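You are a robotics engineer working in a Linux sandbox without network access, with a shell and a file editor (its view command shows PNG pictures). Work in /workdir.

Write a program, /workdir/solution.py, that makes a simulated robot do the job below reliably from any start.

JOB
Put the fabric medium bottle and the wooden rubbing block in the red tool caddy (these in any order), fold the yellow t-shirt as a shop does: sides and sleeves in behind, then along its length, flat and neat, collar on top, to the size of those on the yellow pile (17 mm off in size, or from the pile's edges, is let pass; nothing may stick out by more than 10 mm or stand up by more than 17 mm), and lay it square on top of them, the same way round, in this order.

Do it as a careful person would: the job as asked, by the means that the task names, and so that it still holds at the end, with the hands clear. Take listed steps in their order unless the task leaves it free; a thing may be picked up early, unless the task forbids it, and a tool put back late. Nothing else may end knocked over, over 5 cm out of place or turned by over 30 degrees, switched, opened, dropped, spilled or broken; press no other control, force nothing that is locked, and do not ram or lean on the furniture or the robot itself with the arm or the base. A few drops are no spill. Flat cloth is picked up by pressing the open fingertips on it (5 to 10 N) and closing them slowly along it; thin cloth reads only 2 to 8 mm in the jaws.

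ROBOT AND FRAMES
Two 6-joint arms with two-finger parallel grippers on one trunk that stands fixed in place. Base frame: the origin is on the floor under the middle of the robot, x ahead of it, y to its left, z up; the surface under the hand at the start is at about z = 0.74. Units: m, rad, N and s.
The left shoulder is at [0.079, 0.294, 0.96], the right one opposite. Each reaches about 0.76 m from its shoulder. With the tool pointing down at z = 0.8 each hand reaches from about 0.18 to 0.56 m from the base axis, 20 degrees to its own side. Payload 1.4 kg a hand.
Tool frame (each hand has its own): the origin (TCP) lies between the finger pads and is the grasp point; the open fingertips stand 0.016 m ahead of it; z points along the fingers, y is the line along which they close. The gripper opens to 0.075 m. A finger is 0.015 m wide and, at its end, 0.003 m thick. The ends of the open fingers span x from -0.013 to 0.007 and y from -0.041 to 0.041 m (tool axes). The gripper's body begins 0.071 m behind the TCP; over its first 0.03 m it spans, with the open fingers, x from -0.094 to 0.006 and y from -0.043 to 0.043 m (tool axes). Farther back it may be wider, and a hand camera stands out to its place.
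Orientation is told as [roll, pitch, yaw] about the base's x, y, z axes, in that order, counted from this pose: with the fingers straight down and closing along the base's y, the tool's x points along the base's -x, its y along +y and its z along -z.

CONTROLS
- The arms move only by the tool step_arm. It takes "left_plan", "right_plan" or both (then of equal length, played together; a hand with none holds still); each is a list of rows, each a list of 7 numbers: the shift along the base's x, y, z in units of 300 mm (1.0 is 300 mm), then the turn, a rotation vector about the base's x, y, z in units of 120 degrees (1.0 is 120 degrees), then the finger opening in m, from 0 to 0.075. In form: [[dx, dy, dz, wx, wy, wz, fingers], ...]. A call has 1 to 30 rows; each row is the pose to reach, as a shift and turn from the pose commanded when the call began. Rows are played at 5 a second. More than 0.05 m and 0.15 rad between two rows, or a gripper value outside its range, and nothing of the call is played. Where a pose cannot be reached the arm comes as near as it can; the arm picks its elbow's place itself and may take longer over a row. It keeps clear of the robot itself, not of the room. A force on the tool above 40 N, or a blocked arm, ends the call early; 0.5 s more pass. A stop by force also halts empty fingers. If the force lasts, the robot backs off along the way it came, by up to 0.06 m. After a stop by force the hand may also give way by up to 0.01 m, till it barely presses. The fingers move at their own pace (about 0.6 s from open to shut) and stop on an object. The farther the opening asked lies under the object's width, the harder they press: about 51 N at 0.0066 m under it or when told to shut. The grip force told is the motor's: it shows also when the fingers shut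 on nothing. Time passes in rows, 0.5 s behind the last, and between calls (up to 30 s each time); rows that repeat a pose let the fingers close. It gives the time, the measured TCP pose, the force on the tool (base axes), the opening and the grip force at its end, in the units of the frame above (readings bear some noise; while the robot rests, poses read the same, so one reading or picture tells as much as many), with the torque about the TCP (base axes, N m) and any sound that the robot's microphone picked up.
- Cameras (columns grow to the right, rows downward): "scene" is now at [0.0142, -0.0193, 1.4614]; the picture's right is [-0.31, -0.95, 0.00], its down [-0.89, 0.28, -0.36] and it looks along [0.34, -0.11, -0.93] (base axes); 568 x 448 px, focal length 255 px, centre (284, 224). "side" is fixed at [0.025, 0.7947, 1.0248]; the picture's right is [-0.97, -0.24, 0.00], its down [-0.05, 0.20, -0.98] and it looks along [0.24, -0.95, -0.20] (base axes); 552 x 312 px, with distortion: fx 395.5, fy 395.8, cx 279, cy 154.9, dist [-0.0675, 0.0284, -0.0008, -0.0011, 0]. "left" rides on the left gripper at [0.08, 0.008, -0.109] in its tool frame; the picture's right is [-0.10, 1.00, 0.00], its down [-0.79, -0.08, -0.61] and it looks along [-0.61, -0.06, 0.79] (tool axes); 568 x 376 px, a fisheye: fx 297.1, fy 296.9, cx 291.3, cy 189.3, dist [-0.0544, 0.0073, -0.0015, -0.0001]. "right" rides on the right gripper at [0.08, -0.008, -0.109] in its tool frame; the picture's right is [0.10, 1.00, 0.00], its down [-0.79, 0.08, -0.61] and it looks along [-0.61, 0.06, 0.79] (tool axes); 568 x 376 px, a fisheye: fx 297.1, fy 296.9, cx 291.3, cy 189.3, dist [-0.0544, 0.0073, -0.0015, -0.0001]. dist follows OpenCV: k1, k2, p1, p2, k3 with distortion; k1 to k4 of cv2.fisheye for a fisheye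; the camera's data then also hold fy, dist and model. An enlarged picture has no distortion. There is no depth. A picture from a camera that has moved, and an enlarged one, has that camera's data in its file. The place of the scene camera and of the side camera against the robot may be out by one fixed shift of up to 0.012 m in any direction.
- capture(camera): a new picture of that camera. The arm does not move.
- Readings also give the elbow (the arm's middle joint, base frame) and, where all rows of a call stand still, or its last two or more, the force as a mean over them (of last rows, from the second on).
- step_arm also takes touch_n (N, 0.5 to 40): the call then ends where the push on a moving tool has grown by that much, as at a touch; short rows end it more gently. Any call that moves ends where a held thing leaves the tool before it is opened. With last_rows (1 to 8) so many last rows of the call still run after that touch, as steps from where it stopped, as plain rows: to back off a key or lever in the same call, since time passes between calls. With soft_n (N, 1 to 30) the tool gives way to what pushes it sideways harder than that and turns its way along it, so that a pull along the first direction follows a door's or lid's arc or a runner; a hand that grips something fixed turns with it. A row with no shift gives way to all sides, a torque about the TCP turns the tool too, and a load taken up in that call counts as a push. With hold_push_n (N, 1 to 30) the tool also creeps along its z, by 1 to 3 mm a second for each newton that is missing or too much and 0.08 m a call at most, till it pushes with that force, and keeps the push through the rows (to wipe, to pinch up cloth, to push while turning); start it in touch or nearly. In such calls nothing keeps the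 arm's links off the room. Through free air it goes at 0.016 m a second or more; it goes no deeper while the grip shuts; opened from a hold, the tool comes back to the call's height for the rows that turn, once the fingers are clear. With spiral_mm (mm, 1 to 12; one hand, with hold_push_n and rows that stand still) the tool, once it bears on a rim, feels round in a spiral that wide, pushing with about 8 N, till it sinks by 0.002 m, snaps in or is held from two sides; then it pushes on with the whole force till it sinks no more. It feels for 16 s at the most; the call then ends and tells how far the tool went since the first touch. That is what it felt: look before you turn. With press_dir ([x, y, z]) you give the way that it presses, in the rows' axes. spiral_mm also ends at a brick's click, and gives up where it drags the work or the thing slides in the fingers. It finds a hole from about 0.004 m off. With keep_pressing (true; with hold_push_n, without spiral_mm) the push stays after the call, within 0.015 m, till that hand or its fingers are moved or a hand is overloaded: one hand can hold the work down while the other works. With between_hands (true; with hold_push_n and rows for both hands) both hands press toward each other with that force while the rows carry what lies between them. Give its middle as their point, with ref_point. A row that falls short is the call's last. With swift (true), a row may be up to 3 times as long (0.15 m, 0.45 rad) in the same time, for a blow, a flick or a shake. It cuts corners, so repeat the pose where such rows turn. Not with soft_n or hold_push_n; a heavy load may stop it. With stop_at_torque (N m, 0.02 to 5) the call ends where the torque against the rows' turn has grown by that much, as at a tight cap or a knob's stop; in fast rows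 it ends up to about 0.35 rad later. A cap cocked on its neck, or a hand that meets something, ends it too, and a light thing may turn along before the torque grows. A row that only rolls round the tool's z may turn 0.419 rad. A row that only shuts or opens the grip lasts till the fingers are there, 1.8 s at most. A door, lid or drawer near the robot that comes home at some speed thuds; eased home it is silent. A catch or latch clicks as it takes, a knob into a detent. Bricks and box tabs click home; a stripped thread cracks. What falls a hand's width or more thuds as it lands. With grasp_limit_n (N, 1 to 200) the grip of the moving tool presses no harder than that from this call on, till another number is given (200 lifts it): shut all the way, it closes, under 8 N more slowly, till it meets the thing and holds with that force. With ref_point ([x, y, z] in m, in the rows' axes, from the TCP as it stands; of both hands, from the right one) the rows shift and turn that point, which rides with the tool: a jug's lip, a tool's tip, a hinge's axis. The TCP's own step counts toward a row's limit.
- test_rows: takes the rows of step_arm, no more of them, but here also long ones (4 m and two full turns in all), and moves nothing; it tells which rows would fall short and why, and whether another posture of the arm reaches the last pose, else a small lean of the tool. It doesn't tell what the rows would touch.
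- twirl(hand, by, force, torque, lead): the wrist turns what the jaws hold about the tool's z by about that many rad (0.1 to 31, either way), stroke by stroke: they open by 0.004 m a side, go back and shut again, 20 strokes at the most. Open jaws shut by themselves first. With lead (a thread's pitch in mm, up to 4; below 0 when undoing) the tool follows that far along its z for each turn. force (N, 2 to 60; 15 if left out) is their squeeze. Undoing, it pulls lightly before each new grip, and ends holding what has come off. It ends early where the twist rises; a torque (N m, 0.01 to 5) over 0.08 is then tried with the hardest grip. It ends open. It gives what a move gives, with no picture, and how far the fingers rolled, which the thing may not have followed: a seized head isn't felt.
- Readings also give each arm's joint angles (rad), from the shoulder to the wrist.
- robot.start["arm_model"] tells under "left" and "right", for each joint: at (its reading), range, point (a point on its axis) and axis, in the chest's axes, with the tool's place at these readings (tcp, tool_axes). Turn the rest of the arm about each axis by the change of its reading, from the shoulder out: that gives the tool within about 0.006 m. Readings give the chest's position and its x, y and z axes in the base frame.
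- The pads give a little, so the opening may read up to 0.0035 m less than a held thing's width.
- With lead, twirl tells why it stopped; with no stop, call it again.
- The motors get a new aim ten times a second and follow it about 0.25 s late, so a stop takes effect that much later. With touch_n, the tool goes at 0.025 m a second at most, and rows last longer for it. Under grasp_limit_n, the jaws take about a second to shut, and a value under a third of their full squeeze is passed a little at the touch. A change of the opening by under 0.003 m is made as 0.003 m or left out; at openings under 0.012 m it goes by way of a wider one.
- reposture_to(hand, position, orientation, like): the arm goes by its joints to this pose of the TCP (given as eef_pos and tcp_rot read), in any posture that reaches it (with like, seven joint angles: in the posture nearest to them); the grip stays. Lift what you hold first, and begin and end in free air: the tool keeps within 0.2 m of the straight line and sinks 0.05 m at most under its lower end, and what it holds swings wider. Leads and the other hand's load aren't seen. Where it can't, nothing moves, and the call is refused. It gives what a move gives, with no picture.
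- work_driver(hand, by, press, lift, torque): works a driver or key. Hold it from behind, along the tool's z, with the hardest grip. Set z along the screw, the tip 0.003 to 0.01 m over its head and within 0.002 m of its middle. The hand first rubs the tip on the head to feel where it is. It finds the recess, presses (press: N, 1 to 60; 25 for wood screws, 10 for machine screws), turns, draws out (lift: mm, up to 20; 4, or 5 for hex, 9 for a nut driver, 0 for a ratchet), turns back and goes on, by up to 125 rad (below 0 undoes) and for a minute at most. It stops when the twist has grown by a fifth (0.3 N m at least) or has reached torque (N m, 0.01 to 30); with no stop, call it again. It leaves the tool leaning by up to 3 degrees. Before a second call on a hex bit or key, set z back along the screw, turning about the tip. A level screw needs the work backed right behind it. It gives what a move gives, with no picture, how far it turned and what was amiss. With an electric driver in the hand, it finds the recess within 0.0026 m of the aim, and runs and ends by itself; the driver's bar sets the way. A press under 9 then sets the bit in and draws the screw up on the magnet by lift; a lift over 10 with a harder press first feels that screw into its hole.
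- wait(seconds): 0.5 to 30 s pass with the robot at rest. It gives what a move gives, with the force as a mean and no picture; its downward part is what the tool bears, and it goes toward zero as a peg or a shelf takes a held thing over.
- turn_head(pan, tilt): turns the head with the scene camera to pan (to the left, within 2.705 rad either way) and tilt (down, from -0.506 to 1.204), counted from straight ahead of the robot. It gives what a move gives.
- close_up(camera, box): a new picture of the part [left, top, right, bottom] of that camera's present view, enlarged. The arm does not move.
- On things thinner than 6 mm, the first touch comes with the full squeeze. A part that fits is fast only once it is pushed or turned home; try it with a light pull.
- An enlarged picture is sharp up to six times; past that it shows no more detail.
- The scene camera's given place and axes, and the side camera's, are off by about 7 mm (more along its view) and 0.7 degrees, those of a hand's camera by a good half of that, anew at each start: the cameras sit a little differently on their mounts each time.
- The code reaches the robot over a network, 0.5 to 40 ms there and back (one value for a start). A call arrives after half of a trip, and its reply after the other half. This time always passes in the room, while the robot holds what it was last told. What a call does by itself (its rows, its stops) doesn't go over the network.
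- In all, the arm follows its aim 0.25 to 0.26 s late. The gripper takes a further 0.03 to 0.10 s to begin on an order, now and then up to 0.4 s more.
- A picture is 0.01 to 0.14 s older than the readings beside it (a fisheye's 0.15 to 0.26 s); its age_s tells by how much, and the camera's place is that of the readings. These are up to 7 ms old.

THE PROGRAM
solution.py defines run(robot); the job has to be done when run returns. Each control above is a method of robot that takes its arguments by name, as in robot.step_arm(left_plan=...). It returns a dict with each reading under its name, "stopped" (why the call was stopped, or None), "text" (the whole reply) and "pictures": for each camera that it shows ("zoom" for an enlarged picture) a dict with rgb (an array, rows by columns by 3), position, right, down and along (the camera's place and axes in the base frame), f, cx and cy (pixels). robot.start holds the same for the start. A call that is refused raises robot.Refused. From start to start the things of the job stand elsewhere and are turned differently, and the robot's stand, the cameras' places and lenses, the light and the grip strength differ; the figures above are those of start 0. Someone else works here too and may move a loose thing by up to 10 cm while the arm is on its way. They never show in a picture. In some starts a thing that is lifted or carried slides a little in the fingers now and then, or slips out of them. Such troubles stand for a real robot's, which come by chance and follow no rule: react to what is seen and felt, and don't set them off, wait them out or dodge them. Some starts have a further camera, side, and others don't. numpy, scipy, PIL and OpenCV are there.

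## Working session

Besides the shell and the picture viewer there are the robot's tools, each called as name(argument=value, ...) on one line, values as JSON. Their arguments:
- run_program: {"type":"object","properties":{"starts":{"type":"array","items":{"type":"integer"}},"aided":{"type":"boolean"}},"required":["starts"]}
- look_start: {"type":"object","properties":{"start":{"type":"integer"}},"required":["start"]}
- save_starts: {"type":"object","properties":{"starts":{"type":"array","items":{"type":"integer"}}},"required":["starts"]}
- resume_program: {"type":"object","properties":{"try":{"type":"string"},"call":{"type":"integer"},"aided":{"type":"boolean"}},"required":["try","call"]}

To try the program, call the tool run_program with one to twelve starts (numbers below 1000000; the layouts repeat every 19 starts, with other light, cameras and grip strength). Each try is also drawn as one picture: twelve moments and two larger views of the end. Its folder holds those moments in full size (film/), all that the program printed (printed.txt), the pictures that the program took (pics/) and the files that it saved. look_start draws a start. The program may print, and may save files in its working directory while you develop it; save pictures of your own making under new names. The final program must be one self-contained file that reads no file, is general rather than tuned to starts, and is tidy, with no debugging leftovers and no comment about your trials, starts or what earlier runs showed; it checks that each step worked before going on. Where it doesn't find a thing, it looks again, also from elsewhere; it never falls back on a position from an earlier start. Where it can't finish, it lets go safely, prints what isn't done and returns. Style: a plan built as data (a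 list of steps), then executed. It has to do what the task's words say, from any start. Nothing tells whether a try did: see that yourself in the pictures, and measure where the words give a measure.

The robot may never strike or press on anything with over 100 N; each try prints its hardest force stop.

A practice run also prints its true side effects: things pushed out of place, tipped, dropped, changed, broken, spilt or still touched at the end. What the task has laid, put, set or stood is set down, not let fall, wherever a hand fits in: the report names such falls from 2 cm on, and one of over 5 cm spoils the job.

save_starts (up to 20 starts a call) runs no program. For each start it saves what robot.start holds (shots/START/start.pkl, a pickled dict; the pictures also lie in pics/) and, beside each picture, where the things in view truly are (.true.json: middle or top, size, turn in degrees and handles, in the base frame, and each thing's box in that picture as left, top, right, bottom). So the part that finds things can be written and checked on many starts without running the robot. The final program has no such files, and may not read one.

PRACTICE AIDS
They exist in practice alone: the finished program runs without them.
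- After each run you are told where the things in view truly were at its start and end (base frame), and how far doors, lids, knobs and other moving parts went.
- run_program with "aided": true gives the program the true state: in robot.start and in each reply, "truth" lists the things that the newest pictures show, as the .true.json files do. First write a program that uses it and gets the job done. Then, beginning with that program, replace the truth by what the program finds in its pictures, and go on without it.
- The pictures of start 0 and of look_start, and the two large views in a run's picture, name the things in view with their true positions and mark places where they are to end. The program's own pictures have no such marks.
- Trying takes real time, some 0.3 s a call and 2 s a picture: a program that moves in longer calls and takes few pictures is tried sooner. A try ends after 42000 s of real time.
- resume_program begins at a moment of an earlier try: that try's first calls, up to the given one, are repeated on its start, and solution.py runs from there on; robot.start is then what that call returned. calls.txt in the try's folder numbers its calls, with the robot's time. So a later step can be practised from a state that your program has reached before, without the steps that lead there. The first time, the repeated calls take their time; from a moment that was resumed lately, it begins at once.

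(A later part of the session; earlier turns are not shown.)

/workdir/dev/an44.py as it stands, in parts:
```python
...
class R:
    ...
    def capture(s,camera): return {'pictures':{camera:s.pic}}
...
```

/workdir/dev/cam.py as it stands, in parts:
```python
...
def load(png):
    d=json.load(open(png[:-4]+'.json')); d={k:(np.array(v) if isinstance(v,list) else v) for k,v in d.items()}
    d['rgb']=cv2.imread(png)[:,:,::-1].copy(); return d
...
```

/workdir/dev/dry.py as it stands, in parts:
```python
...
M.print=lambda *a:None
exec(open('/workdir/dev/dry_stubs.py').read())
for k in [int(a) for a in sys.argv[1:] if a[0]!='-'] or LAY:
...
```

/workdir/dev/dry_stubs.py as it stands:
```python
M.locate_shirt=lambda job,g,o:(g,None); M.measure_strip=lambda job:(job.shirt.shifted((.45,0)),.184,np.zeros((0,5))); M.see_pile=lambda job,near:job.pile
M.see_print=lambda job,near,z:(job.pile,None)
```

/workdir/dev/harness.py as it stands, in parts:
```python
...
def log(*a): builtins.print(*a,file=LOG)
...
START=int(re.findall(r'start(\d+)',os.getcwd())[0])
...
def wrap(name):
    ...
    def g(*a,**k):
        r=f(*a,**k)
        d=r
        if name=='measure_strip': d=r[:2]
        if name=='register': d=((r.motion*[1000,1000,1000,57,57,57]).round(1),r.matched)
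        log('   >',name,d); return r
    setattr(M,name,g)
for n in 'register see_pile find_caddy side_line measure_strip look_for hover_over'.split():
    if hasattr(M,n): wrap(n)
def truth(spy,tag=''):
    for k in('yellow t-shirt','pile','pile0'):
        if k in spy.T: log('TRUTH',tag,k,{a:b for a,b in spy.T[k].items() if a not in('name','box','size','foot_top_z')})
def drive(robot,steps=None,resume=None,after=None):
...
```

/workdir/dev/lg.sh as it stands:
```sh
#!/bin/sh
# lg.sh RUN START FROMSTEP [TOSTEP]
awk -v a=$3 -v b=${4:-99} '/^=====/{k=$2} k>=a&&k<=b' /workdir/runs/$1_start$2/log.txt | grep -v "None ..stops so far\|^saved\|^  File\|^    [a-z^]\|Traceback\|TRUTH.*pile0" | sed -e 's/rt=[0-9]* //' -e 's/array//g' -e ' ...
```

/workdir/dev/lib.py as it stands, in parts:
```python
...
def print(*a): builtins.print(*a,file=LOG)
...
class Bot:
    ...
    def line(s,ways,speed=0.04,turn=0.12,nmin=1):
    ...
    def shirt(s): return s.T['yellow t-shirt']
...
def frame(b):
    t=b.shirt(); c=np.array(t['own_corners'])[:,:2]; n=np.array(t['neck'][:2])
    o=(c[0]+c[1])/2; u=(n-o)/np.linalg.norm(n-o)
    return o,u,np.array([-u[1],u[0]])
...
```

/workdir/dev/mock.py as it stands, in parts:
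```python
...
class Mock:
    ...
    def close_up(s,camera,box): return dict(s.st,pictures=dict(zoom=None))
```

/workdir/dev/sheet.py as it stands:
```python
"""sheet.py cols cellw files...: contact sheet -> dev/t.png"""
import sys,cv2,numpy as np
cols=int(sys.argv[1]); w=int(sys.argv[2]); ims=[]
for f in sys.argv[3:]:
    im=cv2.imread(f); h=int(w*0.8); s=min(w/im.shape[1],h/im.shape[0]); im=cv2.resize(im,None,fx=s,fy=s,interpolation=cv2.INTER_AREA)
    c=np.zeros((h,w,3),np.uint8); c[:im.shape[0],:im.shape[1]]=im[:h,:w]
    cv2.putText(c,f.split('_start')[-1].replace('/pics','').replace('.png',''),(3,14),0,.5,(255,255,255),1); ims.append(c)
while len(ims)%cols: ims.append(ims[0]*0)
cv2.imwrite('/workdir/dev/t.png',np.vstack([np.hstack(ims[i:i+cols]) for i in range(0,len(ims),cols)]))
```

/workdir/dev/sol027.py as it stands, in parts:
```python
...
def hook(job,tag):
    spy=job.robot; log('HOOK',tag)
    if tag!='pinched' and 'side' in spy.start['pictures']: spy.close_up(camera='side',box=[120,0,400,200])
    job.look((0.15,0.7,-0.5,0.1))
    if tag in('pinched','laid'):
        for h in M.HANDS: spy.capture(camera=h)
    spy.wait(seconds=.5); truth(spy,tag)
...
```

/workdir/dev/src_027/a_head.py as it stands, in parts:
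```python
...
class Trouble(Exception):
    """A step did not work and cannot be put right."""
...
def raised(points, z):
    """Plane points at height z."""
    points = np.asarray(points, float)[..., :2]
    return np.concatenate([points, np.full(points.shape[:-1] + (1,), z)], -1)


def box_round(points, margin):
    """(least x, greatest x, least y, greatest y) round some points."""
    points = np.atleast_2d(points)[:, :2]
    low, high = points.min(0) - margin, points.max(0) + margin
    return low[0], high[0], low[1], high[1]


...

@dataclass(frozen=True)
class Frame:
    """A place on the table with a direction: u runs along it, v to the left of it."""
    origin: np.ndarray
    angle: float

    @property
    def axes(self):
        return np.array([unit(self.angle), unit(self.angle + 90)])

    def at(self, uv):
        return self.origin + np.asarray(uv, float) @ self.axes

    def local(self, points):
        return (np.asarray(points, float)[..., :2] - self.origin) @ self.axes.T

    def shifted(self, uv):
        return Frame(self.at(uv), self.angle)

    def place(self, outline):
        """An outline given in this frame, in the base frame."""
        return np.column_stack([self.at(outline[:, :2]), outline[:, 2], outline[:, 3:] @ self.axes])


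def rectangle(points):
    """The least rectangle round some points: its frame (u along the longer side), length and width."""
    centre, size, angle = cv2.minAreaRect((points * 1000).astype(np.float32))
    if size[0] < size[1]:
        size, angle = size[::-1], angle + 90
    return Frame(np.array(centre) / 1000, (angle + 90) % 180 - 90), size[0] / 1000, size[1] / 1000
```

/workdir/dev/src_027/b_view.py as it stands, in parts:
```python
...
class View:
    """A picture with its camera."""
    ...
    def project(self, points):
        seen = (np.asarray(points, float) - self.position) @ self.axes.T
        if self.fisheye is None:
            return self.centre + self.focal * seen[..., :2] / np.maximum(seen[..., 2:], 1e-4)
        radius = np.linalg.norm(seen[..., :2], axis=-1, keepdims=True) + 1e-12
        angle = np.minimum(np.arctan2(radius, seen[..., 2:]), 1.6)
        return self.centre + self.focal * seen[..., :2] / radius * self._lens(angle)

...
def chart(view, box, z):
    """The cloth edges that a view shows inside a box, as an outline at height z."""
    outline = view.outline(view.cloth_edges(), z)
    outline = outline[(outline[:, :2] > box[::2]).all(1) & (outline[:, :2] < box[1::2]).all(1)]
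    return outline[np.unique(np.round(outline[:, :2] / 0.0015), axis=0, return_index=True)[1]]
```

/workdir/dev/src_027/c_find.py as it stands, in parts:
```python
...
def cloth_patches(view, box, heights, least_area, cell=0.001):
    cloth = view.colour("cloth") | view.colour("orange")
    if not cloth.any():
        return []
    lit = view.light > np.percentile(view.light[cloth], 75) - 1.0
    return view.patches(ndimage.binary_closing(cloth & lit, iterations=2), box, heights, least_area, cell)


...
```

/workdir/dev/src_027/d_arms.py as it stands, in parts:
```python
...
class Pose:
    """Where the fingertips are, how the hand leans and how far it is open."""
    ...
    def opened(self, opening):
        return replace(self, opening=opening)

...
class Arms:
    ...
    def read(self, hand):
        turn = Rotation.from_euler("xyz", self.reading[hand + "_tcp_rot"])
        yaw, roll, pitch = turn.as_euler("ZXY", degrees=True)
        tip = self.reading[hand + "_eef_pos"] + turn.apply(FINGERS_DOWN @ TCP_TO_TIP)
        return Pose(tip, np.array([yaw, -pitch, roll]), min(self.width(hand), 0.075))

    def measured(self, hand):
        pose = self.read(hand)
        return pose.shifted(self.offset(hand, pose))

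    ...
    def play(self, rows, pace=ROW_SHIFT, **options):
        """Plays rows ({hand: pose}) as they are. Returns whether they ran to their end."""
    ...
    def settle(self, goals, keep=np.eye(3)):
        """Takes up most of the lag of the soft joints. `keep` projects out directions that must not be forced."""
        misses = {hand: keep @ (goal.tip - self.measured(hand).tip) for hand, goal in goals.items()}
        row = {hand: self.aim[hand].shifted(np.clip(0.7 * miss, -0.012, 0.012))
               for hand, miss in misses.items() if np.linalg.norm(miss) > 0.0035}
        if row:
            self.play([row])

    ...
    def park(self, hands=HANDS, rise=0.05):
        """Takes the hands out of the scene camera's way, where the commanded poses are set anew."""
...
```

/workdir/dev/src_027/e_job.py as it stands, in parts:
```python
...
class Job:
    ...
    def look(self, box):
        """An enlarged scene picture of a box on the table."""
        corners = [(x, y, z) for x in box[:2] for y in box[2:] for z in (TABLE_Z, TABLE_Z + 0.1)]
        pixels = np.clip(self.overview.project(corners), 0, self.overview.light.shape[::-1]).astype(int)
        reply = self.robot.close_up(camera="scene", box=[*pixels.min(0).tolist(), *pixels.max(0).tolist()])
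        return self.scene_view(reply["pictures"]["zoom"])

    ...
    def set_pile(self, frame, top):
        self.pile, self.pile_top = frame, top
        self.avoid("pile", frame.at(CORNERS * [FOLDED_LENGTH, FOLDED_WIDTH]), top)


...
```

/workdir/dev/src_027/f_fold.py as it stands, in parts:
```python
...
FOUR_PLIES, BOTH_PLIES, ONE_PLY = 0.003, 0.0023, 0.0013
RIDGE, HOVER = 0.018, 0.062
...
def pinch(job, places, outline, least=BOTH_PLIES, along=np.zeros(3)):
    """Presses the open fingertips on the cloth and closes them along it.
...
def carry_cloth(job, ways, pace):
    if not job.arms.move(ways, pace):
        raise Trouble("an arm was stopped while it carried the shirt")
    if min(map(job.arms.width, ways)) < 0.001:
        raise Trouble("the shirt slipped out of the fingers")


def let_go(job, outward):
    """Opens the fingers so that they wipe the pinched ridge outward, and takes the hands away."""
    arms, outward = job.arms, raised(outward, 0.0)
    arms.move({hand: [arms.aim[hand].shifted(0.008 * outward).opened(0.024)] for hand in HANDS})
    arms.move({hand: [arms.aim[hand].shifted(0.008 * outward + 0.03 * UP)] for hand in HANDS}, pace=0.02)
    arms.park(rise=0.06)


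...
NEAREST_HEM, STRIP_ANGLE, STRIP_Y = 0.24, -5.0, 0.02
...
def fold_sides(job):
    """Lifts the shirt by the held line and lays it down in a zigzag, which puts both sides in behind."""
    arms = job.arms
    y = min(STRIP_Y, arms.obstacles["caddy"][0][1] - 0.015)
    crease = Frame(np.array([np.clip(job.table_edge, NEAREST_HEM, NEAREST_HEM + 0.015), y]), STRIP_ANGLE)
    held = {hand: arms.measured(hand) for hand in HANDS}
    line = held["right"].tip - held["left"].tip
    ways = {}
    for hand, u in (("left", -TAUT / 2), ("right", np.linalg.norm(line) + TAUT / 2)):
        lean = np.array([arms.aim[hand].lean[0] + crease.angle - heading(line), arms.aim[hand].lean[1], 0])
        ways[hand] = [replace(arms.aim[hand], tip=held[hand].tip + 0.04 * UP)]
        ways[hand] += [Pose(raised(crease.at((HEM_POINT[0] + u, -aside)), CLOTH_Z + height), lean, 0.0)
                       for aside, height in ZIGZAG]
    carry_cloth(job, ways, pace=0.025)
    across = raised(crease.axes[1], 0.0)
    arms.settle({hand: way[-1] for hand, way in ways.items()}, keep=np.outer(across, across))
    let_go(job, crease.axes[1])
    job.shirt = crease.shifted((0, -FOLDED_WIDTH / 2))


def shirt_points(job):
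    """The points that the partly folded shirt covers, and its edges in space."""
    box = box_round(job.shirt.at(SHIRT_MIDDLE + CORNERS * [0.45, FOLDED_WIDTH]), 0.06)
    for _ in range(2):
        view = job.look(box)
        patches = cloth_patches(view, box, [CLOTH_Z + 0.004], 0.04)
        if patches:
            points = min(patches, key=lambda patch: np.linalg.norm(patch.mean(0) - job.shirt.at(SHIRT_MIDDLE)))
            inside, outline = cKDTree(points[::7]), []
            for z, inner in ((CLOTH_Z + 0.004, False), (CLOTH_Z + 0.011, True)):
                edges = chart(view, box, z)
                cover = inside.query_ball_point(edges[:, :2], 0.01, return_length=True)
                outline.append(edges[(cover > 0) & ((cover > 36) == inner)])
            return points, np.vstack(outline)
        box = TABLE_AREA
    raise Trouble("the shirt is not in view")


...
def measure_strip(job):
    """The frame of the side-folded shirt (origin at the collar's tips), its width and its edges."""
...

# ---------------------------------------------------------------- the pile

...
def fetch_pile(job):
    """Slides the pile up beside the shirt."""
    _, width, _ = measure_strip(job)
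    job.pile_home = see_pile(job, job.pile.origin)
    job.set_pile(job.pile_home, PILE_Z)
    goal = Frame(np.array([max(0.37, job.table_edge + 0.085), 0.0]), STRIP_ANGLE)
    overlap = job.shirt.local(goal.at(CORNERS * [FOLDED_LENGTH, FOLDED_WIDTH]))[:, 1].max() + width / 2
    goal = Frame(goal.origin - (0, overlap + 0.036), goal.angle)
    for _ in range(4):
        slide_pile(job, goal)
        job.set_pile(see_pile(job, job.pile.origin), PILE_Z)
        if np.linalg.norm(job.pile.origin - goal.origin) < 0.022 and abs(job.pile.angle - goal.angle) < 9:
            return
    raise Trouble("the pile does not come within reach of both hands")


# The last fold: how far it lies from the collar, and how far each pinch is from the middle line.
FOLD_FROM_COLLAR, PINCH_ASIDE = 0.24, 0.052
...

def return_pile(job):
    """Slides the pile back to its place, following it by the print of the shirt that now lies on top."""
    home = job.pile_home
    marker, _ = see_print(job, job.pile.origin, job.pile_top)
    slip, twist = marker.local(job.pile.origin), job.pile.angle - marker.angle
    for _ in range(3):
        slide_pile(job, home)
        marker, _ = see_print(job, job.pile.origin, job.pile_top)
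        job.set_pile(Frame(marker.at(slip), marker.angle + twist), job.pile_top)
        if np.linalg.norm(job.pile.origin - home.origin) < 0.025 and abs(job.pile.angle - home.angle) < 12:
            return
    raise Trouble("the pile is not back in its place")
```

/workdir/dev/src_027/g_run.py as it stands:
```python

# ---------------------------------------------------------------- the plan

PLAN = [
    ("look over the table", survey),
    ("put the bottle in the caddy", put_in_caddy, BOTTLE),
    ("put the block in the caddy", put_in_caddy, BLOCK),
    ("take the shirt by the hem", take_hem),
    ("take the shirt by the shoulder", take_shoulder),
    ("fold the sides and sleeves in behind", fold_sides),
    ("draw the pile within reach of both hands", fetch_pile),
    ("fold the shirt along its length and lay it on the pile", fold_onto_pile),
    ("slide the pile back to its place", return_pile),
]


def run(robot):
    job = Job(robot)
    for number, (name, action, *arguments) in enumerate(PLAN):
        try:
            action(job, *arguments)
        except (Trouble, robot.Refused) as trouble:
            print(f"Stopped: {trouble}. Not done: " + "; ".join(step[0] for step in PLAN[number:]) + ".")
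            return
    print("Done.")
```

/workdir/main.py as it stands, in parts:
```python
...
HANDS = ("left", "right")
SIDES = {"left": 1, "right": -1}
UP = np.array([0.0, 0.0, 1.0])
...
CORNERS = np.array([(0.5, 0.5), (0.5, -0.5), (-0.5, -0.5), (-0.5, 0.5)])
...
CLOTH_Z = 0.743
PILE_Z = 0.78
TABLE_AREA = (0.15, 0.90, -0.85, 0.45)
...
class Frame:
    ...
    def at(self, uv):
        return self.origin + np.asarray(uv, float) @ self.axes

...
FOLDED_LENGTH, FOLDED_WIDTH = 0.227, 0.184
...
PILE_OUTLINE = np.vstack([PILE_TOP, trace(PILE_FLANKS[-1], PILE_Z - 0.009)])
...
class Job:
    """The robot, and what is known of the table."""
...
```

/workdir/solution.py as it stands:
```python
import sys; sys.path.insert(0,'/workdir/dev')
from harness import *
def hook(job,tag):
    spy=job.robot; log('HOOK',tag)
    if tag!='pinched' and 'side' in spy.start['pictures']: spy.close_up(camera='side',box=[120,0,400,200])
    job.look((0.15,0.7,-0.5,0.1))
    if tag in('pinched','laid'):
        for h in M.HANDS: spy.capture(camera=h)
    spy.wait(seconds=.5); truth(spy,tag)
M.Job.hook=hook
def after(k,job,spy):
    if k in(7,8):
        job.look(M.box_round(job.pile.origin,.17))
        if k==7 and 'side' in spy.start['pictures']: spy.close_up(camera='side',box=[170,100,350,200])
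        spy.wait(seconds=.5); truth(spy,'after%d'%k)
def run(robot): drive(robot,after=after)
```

```bash
cd /workdir; python3 - <<'E'
s=open('src/f_fold.py').read()
a=s.index('def shirt_points(job):'); b=s.index('# ---------------------------------------------------------------- the pile')
s=s[:a]+'''@dataclass(frozen=True)
class Shape:
    """The shirt at one stage of folding: how long it is from the collar's tips, and how thick."""
    length: float
    thickness: float


STRIP, PACKET = Shape(0.45, 0.011), Shape(0.235, 0.024)


def shirt_points(job, shape):
    """The points that the partly folded shirt covers, and its edges in space."""
    middle = job.shirt.shifted((-shape.length / 2, 0))
    box = box_round(middle.at(CORNERS * [shape.length, FOLDED_WIDTH]), 0.06)
    for _ in range(2):
        view = job.look(box)
        patches = cloth_patches(view, box, [CLOTH_Z + 0.4 * shape.thickness], shape.length / 10)
        if patches:
            points = min(patches, key=lambda patch: np.linalg.norm(patch.mean(0) - middle.origin))
            inside, outline = cKDTree(points[::7]), []
            for part, inner in ((0.4, False), (1.0, True)):
                edges = chart(view, box, CLOTH_Z + part * shape.thickness)
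                cover = inside.query_ball_point(edges[:, :2], 0.01, return_length=True)
                outline.append(edges[(cover > 0) & ((cover > 36) == inner)])
            return points, np.vstack(outline)
        box = TABLE_AREA
    raise Trouble("the shirt is not in view")


def side_line(frame, points, side, length):
    """A frame along the left (1) or right (-1) edge of the shirt, and how far the edge strays from it."""
    u, v = frame.local(points).T
    stations = np.arange(0.05 - length, -0.055, 0.01)
    edge = np.array([side * np.max(side * v[abs(u - station) < 0.002], initial=-1.0) for station in stations])
    slope, offset = np.polyfit(stations, edge, 1)
    stray = np.abs(edge - offset - slope * stations).max()
    return Frame(frame.at((0, offset)), frame.angle + np.degrees(np.arctan(slope))), stray


def measure_shirt(job, shape):
    """Sets the frame of the folded shirt (its origin between the collar's tips), and returns its width and its edges."""
    points, outline = shirt_points(job, shape)
    for _ in range(2):
        u, v = job.shirt.local(points).T
        job.shirt = job.shirt.shifted((np.mean([u[(side * v > 0) & (side * v < 0.07)].max() for side in (1, -1)]), 0))
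        left, right = (side_line(job.shirt, points, side, shape.length)[0] for side in (1, -1))
        job.shirt = Frame((left.origin + right.origin) / 2, (left.angle + right.angle) / 2)
    return np.linalg.norm(left.at((-shape.length / 2, 0)) - right.at((-shape.length / 2, 0))), outline


# ---------------------------------------------------------------- the length

# How far the last fold lies from the collar's tips, and each pinch from the middle line.
FOLD_FROM_COLLAR, PINCH_ASIDE = 0.238, 0.055
# How the hands are held across the shirt, as (yaw, pitch): leaning apart, with their bodies side by side.
CROSS_LEANS = {"left": (-98, 38), "right": (78, 36)}
# The way of the held fold as (distance toward the collar, height): up and on till the hem stands on
# its edge, then back, which tips the hem over. Both ends stay on the table, and so the sides stay in.
TUCKING = [(0.005, 0.035), (0.06, 0.115), (0.12, 0.16), (0.05, 0.16), (-0.04, 0.125), (-0.11, 0.065), (-0.155, 0.02)]


def pinch_across(job, u, outline, least):
    """Pinches the folded shirt near both its sides. Returns where in its frame each hand holds it."""
    pinch(job, {hand: (job.shirt.at((u, side * PINCH_ASIDE)), *CROSS_LEANS[hand]) for hand, side in SIDES.items()},
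          outline, least=least, along=raised(job.shirt.axes[0], 0.0))
    return {hand: job.shirt.local(job.arms.measured(hand).tip) for hand in HANDS}


def held_pose(hand, point, z):
    return Pose(raised(point, z), np.array([*CROSS_LEANS[hand], 0]), 0.0)


def fold_length(job):
    """Lifts the middle of the shirt and lays the collar half over the hem half."""
    _, outline = measure_shirt(job, STRIP)
    held = pinch_across(job, -FOLD_FROM_COLLAR, outline, FOUR_PLIES)
    print("held", held)
    ways = {hand: [held_pose(hand, job.shirt.at((u - FOLD_FROM_COLLAR, held[hand][1] + 0.002 * side)), CLOTH_Z + height)
                   for u, height in TUCKING] for hand, side in SIDES.items()}
    carry_cloth(job, {hand: way[:3] for hand, way in ways.items()}, 0.025)
    job.hook("up")
    carry_cloth(job, {hand: way[3:5] for hand, way in ways.items()}, 0.025)
    job.hook("back")
    carry_cloth(job, {hand: way[5:] for hand, way in ways.items()}, 0.025)
    let_go(job, -job.shirt.axes[0])
    job.shirt = job.shirt.shifted((TUCKING[-1][0] - RIDGE, 0))
    job.hook("folded")


'''+s[b:]
s=s.replace("job.shirt = crease.shifted((0, -FOLDED_WIDTH / 2))","job.shirt = crease.shifted((STRIP.length, -FOLDED_WIDTH / 2))")
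s=s.replace("    _, width, _ = measure_strip(job)\n","    width, _ = measure_shirt(job, PACKET)\n")
s=s.replace("goal = Frame(np.array([max(0.37, job.table_edge + 0.085), 0.0]), STRIP_ANGLE)","goal = Frame(np.array([max(0.345, job.table_edge + 0.06), 0.0]), STRIP_ANGLE)")
a=s.index('# The last fold: how far it lies from the collar, and how far each pinch'); b=s.index('def return_pile')
s=s[:a]+'''SHOULDERS_FROM_COLLAR, COLLAR_ON_PILE = 0.062, 0.1095
# The way of the held shoulders as (distance short of where they end, height over the pile).
LAYING = [(0.165, 0.19)] * 4 + [(0.165, 0.16), (0.1, 0.135), (0.04, 0.08), (0.0, 0.022)]


def lay_on_pile(job):
    """Lifts the folded shirt by both shoulders, with the hem under them, and lays it on the pile, fold first."""
    arms, pile = job.arms, job.pile
    _, outline = measure_shirt(job, PACKET)
    held = pinch_across(job, -SHOULDERS_FROM_COLLAR, np.vstack([outline, pile.place(PILE_OUTLINE)]), FOUR_PLIES)
    print("held", held)
    job.hook("pinched")
    ways = {}
    for hand, side in SIDES.items():
        u, v = held[hand] + (0, 0.002 * side)
        ways[hand] = [held_pose(hand, job.shirt.at((u - back, v)), CLOTH_Z + height)
                      for back, height in ((0.0, 0.035), (0.06, 0.13), (0.11, 0.23))]
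        ways[hand] += [held_pose(hand, pile.at((COLLAR_ON_PILE + u - RIDGE - short, v)), PILE_Z + height)
                       for short, height in LAYING]
    carry_cloth(job, {hand: way[:3] for hand, way in ways.items()}, 0.025)
    job.hook("lifted")
    carry_cloth(job, {hand: way[3:-3] for hand, way in ways.items()}, 0.025)
    job.hook("over")
    carry_cloth(job, {hand: way[-3:] for hand, way in ways.items()}, 0.022)
    arms.settle({hand: way[-1] for hand, way in ways.items()})
    job.hook("laid")
    arms.play([{hand: arms.aim[hand].shifted(raised(0.004 * k * pile.axes[0], 0.0)).opened(0.008 * k + 0.006) for hand in HANDS}
               for k in range(1, 6)])
    job.hook("opened")
    arms.play([{hand: arms.aim[hand].shifted(0.04 * UP) for hand in HANDS}], pace=0.02)
    arms.park(rise=0.04)
    job.shirt = None
    job.set_pile(pile, PILE_Z + 0.022)
    job.hook("done")


'''+s[b:]
open('src/f_fold.py','w').write(s)
s=open('src/g_run.py').read()
s=s.replace('''    ("draw the pile within''','''    ("fold the shirt along its length", fold_length),
    ("draw the pile within''').replace('("fold the shirt along its length and lay it on the pile", fold_onto_pile)','("lay the shirt on the pile", lay_on_pile)')
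open('src/g_run.py','w').write(s)
s=open('dev/harness.py').read()
s=s.replace("if name=='measure_strip': d=r[:2]","if name=='measure_shirt': d=(a[0].shirt,r[0])").replace("side_line measure_strip","measure_shirt")
open('dev/harness.py','w').write(s)
s=open('dev/dry_stubs.py').read()
s=s.replace("M.measure_strip=lambda job:(job.shirt.shifted((.45,0)),.184,np.zeros((0,5)))","M.measure_shirt=lambda job,shape:(.184,np.zeros((0,5)))")
open('dev/dry_stubs.py','w').write(s)
E
sh dev/build.sh; python3 dev/dry.py 1 4 2 2>&1 | cut -c1-200
```

```text
== 1 (0.243, -0.19, 0.424, -0.567, -5)
  take_hem        t=9 cpu=0.3 {'slackL': 0.045, 'slackR': 0.095, 'gap': 0.139, 'room': 0.004, 'turn': 0} [ 0.257 -0.092  0.751] [ 0.42 -0.42  1.28] [  0.   0. -10.] [-15.  80.   0.]
  take_shoulder   t=8 cpu=0.3 {'slackL': 0.112, 'slackR': 0.023, 'gap': 0.025, 'room': 0.009, 'turn': 0} [ 0.257 -0.092  0.751] [ 0.621 -0.092  0.742] [  0.   0. -10.] [ 0. 31.  0.]
  fold_sides      t=17 cpu=2.9 {'slackL': 0.022, 'slackR': 0.022, 'gap': 0.005, 'room': 0.015, 'turn': 0}
  fold_length     t=21 cpu=1.2 {'slackL': 0.022, 'slackR': 0.03, 'gap': 0.043, 'room': 0.001, 'turn': 0}
  fetch_pile      t=15 cpu=0.4 {'slackL': 0.172, 'slackR': 0.026, 'gap': 0.376, 'room': 0.062, 'turn': 0} [ 0.345 -0.301] -5
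  lay_on_pile     t=25 cpu=1.1 {'slackL': 0.003, 'slackR': 0.096, 'gap': 0.02, 'room': 0.001, 'turn': 0} [ 0.345 -0.301] -5
  return_pile     t=15 cpu=0.3 {'slackL': 0.172, 'slackR': 0.022, 'gap': 0.376, 'room': 0.059, 'turn': 0} [ 0.424 -0.567] -5
== 4 (0.343, -0.14, 0.444, -0.469, -2)
  take_hem        t=10 cpu=0.7 {'slackL': 0.022, 'slackR': 0.095, 'gap': 0.236, 'room': 0.007, 'turn': 0} [0.239 0.013 0.751] [ 0.42 -0.42  1.28] [  0.   0. -10.] [-15.  80.   0.]
  take_shoulder   t=9 cpu=0.3 {'slackL': 0.205, 'slackR': 0.025, 'gap': 0.026, 'room': 0.009, 'turn': 0} [0.239 0.013 0.751] [0.603 0.013 0.744] [  0.   0. -10.] [ 0. 41.  0.]
  fold_sides      t=16 cpu=1.6 {'slackL': 0.023, 'slackR': 0.022, 'gap': 0.004, 'room': 0.001, 'turn': 0}
  fold_length     t=21 cpu=1.2 {'slackL': 0.022, 'slackR': 0.028, 'gap': 0.043, 'room': 0.018, 'turn': 0}
  fetch_pile      t=14 cpu=0.4 {'slackL': 0.172, 'slackR': 0.054, 'gap': 0.376, 'room': 0.085, 'turn': 0} [ 0.358 -0.301] -5
  lay_on_pile     t=25 cpu=1.4 {'slackL': 0.004, 'slackR': 0.096, 'gap': 0.022, 'room': 0.019, 'turn': 0} [ 0.358 -0.301] -5
  return_pile     t=14 cpu=0.4 {'slackL': 0.172, 'slackR': 0.042, 'gap': 0.376, 'room': 0.103, 'turn': 0} [ 0.444 -0.469] -2
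== 2 (0.293, -0.29, 0.425, -0.682, 3)
  take_hem        t=10 cpu=0.5 {'slackL': 0.023, 'slackR': 0.095, 'gap': 0.093, 'room': 0.001, 'turn': 0} [ 0.285 -0.181  0.755] [ 0.42 -0.42  1.28] [-36.  20. -22.] [-15.  80.   0.]
  take_shoulder   t=8 cpu=0.3 {'slackL': 0.09, 'slackR': 0.022, 'gap': 0.025, 'room': 0.001, 'turn': 0} [ 0.285 -0.181  0.755] [ 0.649 -0.181  0.742] [-36.  20. -22.] [ 0. 31.  0.]
  fold_sides      t=18 cpu=3.3 {'slackL': 0.027, 'slackR': 0.022, 'gap': 0.001, 'room': 0.0, 'turn': 0}
  fold_length     t=21 cpu=1.3 {'slackL': 0.023, 'slackR': 0.023, 'gap': 0.03, 'room': 0.001, 'turn': 0}
  fetch_pile      t=16 cpu=0.5 {'slackL': 0.171, 'slackR': 0.022, 'gap': 0.373, 'room': 0.024, 'turn': 0} [ 0.345 -0.306] -5
  lay_on_pile     t=25 cpu=1.7 {'slackL': 0.006, 'slackR': 0.096, 'gap': 0.018, 'room': 0.002, 'turn': 0} [ 0.345 -0.306] -5
  return_pile     t=16 cpu=0.5 {'slackL': 0.171, 'slackR': 0.018, 'gap': 0.373, 'room': 0.042, 'turn': 0} [ 0.425 -0.682] 3
```

```bash
cd /workdir; cat > dev/sol028.py <<'E'
import sys; sys.path.insert(0,'/workdir/dev')
from harness import *
def side(spy,pts):
    if not hasattr(spy,'sv'):
        spy.sv=M.View(spy.capture(camera='side')['pictures']['side'])
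    px=spy.sv.project(np.array(pts)); lo=np.maximum(px.min(0),0).astype(int); hi=np.minimum(px.max(0),(552,312)).astype(int)
    spy.close_up(camera='side',box=[*lo.tolist(),*hi.tolist()])
def hook(job,tag):
    spy=job.robot; log('HOOK',tag)
    y=-.3 if tag in('over','laid','opened','done') else -.09
    side(spy,[(.2,y,.72),(.7 if y>-.2 else .55,y,.72),(.2,y,1.0 if tag in('up','back','lifted','over') else .88)])
    if tag in('folded','done','laid','up'): job.look((0.17,0.7 if y>-.2 else .55,y-.17,y+.17))
    spy.wait(seconds=.5); truth(spy,tag)
M.Job.hook=hook
def run(robot):
    d=pickle.load(open(f'/workdir/runs/027_start{START}/state5.pkl','rb'))
    d['shirt']=d['shirt'].shifted((.45,0)); pickle.dump(d,open('from.pkl','wb'))
    drive(robot,steps=[6,7,8],resume='from.pkl')
E
cp dev/sol028.py solution.py
```

```text
(no output)
```

resume_program(try="027_start10", call=102, aided=true)

```text
start 10: the program ran to its end; ended at 154 s after 31 calls; force stops 0; side effects: none; picture: runs/028_start10/film.png
truly, at the start (base frame, m): fabric medium bottle middle [0.328, 0.014, 0.79], turned -85.0 degrees; tool caddy top [0.398, 0.195, 0.744], turned -90.0 degrees; wooden rubbing block middle [0.43, 0.013, 0.757], turned -71.0 degrees; yellow t-shirt middle [0.474, -0.19, 0.742], its own corners (two of the hem, then the upper outer ends) [[0.243, -0.023, 0.742], [0.243, -0.356, 0.742], [0.589, -0.442, 0.743], [0.589, 0.062, 0.743]], the middle of its top edge [0.677, -0.19, 0.742], 100% lying open; red tool caddy middle [0.398, 0.195, 0.76], turned -90.0 degrees; folded yellow t-shirt middle [0.368, -0.542, 0.771], turned -95.0 degrees; folded yellow t-shirt middle [0.378, -0.544, 0.75], turned -98.0 degrees
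truly, at the end (base frame, m): fabric medium bottle middle [0.347, 0.208, 0.794], turned -63.0 degrees; tool caddy top [0.398, 0.195, 0.744], turned -90.0 degrees; wooden rubbing block middle [0.448, 0.199, 0.761], turned -77.0 degrees; yellow t-shirt middle [0.537, -0.106, 0.759], its own corners (two of the hem, then the upper outer ends) [[0.482, -0.034, 0.742], [0.492, -0.132, 0.741], [0.561, -0.045, 0.741], [0.576, -0.155, 0.747]], the middle of its top edge [0.665, -0.115, 0.742], 27% lying open; red tool caddy middle [0.398, 0.195, 0.76], turned -90.0 degrees
FAILED at 6 AttributeError("'function' object has no attribute 'project'")
```

```bash
ls -t /workdir/runs | head -3
```

```text
028_start10
027_start10
027_start18
```

```bash
cd /workdir; sed -i "s/if not hasattr(spy,'sv'):/if 'sv' not in spy.__dict__:/" dev/sol028.py; cp dev/sol028.py solution.py
```

```text
(no output)
```

resume_program(try="027_start10", call=102, aided=true)

```text
start 10: the program ran to its end; ended at 188 s after 74 calls; force stops 0; side effects: tee pile was pushed out of place; picture: runs/029_start10/film.png
truly, at the start (base frame, m): fabric medium bottle middle [0.328, 0.014, 0.79], turned -85.0 degrees; tool caddy top [0.398, 0.195, 0.744], turned -90.0 degrees; wooden rubbing block middle [0.43, 0.013, 0.757], turned -71.0 degrees; yellow t-shirt middle [0.474, -0.19, 0.742], its own corners (two of the hem, then the upper outer ends) [[0.243, -0.023, 0.742], [0.243, -0.356, 0.742], [0.589, -0.442, 0.743], [0.589, 0.062, 0.743]], the middle of its top edge [0.677, -0.19, 0.742], 100% lying open; red tool caddy middle [0.398, 0.195, 0.76], turned -90.0 degrees; folded yellow t-shirt middle [0.368, -0.542, 0.771], turned -95.0 degrees; folded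 yellow t-shirt middle [0.378, -0.544, 0.75], turned -98.0 degrees
truly, at the end (base frame, m): fabric medium bottle middle [0.347, 0.208, 0.794], turned -63.0 degrees; tool caddy top [0.398, 0.195, 0.744], turned -90.0 degrees; wooden rubbing block middle [0.448, 0.199, 0.761], turned -77.0 degrees; yellow t-shirt middle [0.369, -0.074, 0.753], its own corners (two of the hem, then the upper outer ends) [[0.434, -0.016, 0.742], [0.426, -0.116, 0.741], [0.425, -0.027, 0.75], [0.415, -0.127, 0.767]], the middle of its top edge [0.493, -0.094, 0.742], 30% lying open; red tool caddy middle [0.398, 0.195, 0.76], turned -90.0 degrees
FAILED at 7 Trouble('the pile is not in view')
```

```bash
cd /workdir; ls -t runs | head -1; R=$(ls -t runs | head -1); python3 dev/sheet.py 4 440 runs/$R/pics/*zoom.png; W=190 dev/lg.sh ${R%_*} 10 6 | grep -v "hardest\|touch_down\|approach\|park" | cut -c1-200
```

```text
029_start10
===== 6 fold the shirt along its length
#103 look<shirt_points close_up
 > measure_shirt (Frame(origin=([ 0.6812, -0.1099]), angle=np.float64(-4.899210694418016)), np.float64(0.18356171605159421))
#106 sight<home_in capture
 > register (([-0.4, -1.7, 2.4, -0.1, 0.6, 0.2]), 892)
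#107 sight<home_in capture
 > register (([-0.3, 0.9, -0.6, -0.6, 1. , -0.9]), 860)
#110 t=128.2 press_on<pinch n=2 L p=[ 0.4476 -0.0348 0.757 ] e=[-4 1 2] lean=[-99 36 2] F=[-0.5, 1.8, 2.5] w=0.0444 g=0.0
#110 t=128.2 press_on<pinch n=2 R p=[ 0.4372 -0.1451 0.759 ] e=[-6 0 2] lean=[78 36 -3] F=[0.8, -0.7, 3.1] w=0.0456 g=0.0
#114 sight<pinch capture
 > register (([-1.3, -1.3, 1.4, -0.3, 0.3, -0.1]), 768)
#115 sight<pinch capture
 > register (([ 1. , -0.2, -0.1, -0.1, -0.2, -0.1]), 142)
misses {'left': ([-0.0001, -0.0039, 0. ]), 'right': ([0.0026, 0.0006, 0. ])}
#116 t=132.6 pinch<pinch_across n=1 L p=[ 0.4517 -0.04 0.7728] e=[ 2 -3 -2] lean=[-98 37 4] F=[1.1, 0.2, -3.5] w=0.0444 g=0.0
#116 t=132.6 pinch<pinch_across n=1 R p=[ 0.4461 -0.1434 0.7761] e=[3 2 3] lean=[78 37 -5] F=[1.9, 1.1, -2.8] w=0.0456 g=0.1
#119 t=134.8 press_on<pinch n=2 L p=[ 0.4468 -0.0305 0.7566] e=[-5 2 2] lean=[-98 36 2] F=[0.0, 0.7, 2.7] w=0.0444 g=0.1
#119 t=134.8 press_on<pinch n=2 R p=[ 0.435 -0.146 0.7627] e=[-5 0 5] lean=[78 36 -1] F=[0.2, -0.6, 3.5] w=0.0456 g=0.1
#123 sight<pinch capture
 > register (([-0.9, -0.8, 0.8, -0.2, 0.2, -0.1]), 562)
#124 sight<pinch capture
 > register (([ 1. , 0.1, 0.4, -0. , -0.3, -0. ]), 148)
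misses {'left': ([0.0007, 0.001 , 0. ]), 'right': ([-0.0007, -0.0005, 0. ])}
held {'left': ([-0.2338, 0.0531]), 'right': ([-0.2329, -0.0528])}
#125 t=144.1 grip<pinch n=1 L p=[ 0.4528 -0.037 0.7502] e=[ 2 -4 6] lean=[-98 37 3] F=[-0.1, 0.0, 8.0] w=0.0063 g=29.5
#125 t=144.1 grip<pinch n=1 R p=[ 0.4447 -0.1426 0.7491] e=[4 3 6] lean=[78 37 -4] F=[-3.0, -1.0, 7.5] w=0.0036 g=57.0
HOOK up
#127 t=146.8 move<carry_cloth n=9 L p=[ 0.5644 -0.0449 0.8979] e=[-4 0 -5] lean=[-93 44 14] F=[-1.8, 1.0, -1.9] w=0.006 g=29.1
#127 t=146.8 move<carry_cloth n=9 R p=[ 0.5607 -0.1549 0.9055] e=[2 0 3] lean=[78 36 -1] F=[-12.7, -0.7, -1.7] w=0.0036 g=57.1
#128 fold_length capture
#129 fold_length close_up
#130 look<fold_length close_up
#131 t=147.9 fold_length wait {'seconds': 0.5}
TRUTH up yellow t-shirt {'centre': [0.564, -0.098, 0.809], 'corners': [[0.464, -0.18, 0.749], [0.667, -0.183, 0.747], [0.649, -0.018, 0.741], [0.473, -0.005, 0.749]], 'top_z': 0.913, 'own_co
TRUTH up pile {'centre': [0.368, -0.542, 0.771], 'yaw': -95.0, 'tilt': 0}
HOOK back
#133 t=149.9 move<carry_cloth n=7 L p=[ 0.4031 -0.0299 0.8647] e=[-6 1 -3] lean=[-99 38 -1] F=[5.6, -2.9, -1.0] w=0.006 g=28.8
#133 t=149.9 move<carry_cloth n=7 R p=[ 0.3943 -0.1406 0.868 ] e=[-5 0 0] lean=[79 36 1] F=[5.2, 0.8, 0.7] w=0.0036 g=56.9
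#134 fold_length close_up
#135 t=151.0 fold_length wait {'seconds': 0.5}
TRUTH back yellow t-shirt {'centre': [0.444, -0.085, 0.787], 'corners': [[0.387, 0.002, 0.827], [0.39, -0.174, 0.852], [0.559, -0.173, 0.748], [0.548, -0.005, 0.741]], 'top_z': 0.877, 'own_c
TRUTH back pile {'centre': [0.368, -0.542, 0.771], 'yaw': -95.0, 'tilt': 0}
#137 t=153.0 move<carry_cloth n=7 L p=[ 0.2916 -0.0217 0.7638] e=[-3 0 1] lean=[-99 38 0] F=[0.0, 0.9, 3.5] w=0.006 g=28.7
#137 t=153.0 move<carry_cloth n=7 R p=[ 0.2807 -0.1304 0.7651] e=[-4 1 2] lean=[79 36 1] F=[-0.3, -0.5, 3.1] w=0.0036 g=57.6
#139 t=154.3 move<let_go n=1 L p=[ 0.2849 -0.0202 0.7609] e=[-1 0 -2] lean=[-98 38 0] F=[4.8, -3.5, -3.0] w=0.024 g=0.1
#139 t=154.3 move<let_go n=1 R p=[ 0.2758 -0.1303 0.7633] e=[-1 0 0] lean=[79 36 0] F=[4.5, 0.5, -3.2] w=0.0234 g=0.0
#141 t=155.2 move<let_go n=2 L p=[ 0.2807 -0.0231 0.7917] e=[ 2 -3 -1] lean=[-98 39 1] F=[5.1, -3.6, -2.9] w=0.024 g=0.0
#141 t=155.2 move<let_go n=2 R p=[ 0.272 -0.1272 0.7938] e=[3 2 1] lean=[79 37 -1] F=[1.1, -1.5, -3.4] w=0.0234 g=0.1
HOOK folded
#146 fold_length close_up
#147 look<fold_length close_up
#148 t=162.6 fold_length wait {'seconds': 0.5}
TRUTH folded yellow t-shirt {'centre': [0.369, -0.074, 0.753], 'corners': [[0.27, -0.166, 0.758], [0.492, -0.165, 0.748], [0.484, 0.01, 0.741], [0.272, 0.013, 0.76]], 'top_z': 0.775, 'own_co
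TRUTH folded pile {'centre': [0.368, -0.542, 0.771], 'yaw': -95.0, 'tilt': 0}
errors {'left': ([ 9.7, -11.3, -2.7, 1.2, -0.3, 0.1, 3.1, 0.4, 0.1]), 'right': ([13.1, 3.8, 0.1, -0.1, 0.1, -0. , 4. , 1.9, 1. ])}
TRUTH (last seen) yellow t-shirt {'centre': [0.369, -0.074, 0.753], 'corners': [[0.27, -0.166, 0.758], [0.492, -0.165, 0.748], [0.484, 0.01, 0.741], [0.272, 0.013, 0.76]], 'top_z': 0.775, 'o
TRUTH (last seen) pile {'centre': [0.368, -0.542, 0.771], 'yaw': -95.0, 'tilt': 0}
===== 7 draw the pile within reach of both hands
#149 look<shirt_points close_up
 > measure_shirt (Frame(origin=([ 0.5025, -0.0806]), angle=np.float64(-1.7671135573629124)), np.float64(0.19356370497530226))
#150 look<see_print close_up
 > register (([25.6, 15. , 0. , 0. , -0. , -2.9]), 554)
 > see_pile Frame(origin=([ 0.3687, -0.5453]), angle=np.float64(-5.623075870660347))
#152 t=166.6 move<slide_pile n=14 R p=[ 0.367 -0.5424 0.8107] e=[-2 3 3] lean=[-6 -1 1] F=[-0.1, 0.7, 2.5] w=0.0744 g=0.1
#153 t=167.3 slide_pile<fetch_pile n=1 R p=[ 0.3682 -0.5422 0.7979] e=[0 3 3] lean=[-5 0 0] F=[-1.3, -0.1, 2.5] w=0.0744 g=0.0
#158 t=175.8 slide_pile<fetch_pile n=17 R p=[ 0.3361 -0.3179 0.7794] e=[ -9 -14 6] lean=[-3 -2 -5] F=[4.1, -7.0, 14.2] w=0.0738 g=0.1
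#159 t=176.7 slide_pile<fetch_pile n=2 R p=[ 0.3397 -0.3016 0.7802] e=[-14 -13 6] lean=[-3 -3 -4] F=[-5.5, -5.6, 11.7] w=0.0741 g=0.1
#160 t=177.5 slide_pile<fetch_pile n=1 R p=[ 0.3401 -0.3019 0.7809] e=[-19 -12 6] lean=[-3 -4 -5] F=[-6.8, -3.6, 9.8] w=0.0741 g=0.0
#161 t=179.0 slide_pile<fetch_pile n=5 R p=[ 0.3422 -0.303 0.8108] e=[ 2 -1 -4] lean=[-5 1 -1] F=[1.2, 0.4, -4.0] w=0.0744 g=0.1
#165 look<see_print close_up
#166 look<see_print close_up
#167 look<see_print close_up
#168 look<see_print close_up
#169 look<see_print close_up
#170 look<see_print close_up
 ~~~~~~^^^^^^^^^^^
 ~~~~~~~~^^^^^^^^^^^^^^^^^^^^^^
 ~~~~~~~~~^^^^^^^^^^^^^^^^^^^
main.Trouble: the pile is not in view

#171 t=185.4 grip n=1 L p=[0.3802 0.4189 1.1196] e=[ 0 -1 0] lean=[15 60 0] F=[-0.7, 0.4, -0.2] w=0.03 g=0.0
#171 t=185.4 grip n=1 R p=[ 0.4191 -0.4212 1.2782] e=[-1 -1 -2] lean=[-15 80 0] F=[-2.2, 2.6, -5.7] w=0.0294 g=0.1
#176 look close_up
TRUTH yellow t-shirt {'centre': [0.369, -0.074, 0.753], 'corners': [[0.27, -0.166, 0.758], [0.492, -0.165, 0.748], [0.484, 0.01, 0.741], [0.272, 0.013, 0.76]], 'top_z': 0.775, 'own_corners':
TRUTH pile {'centre': [0.337, -0.305, 0.771], 'yaw': -92.0, 'tilt': 0}
```

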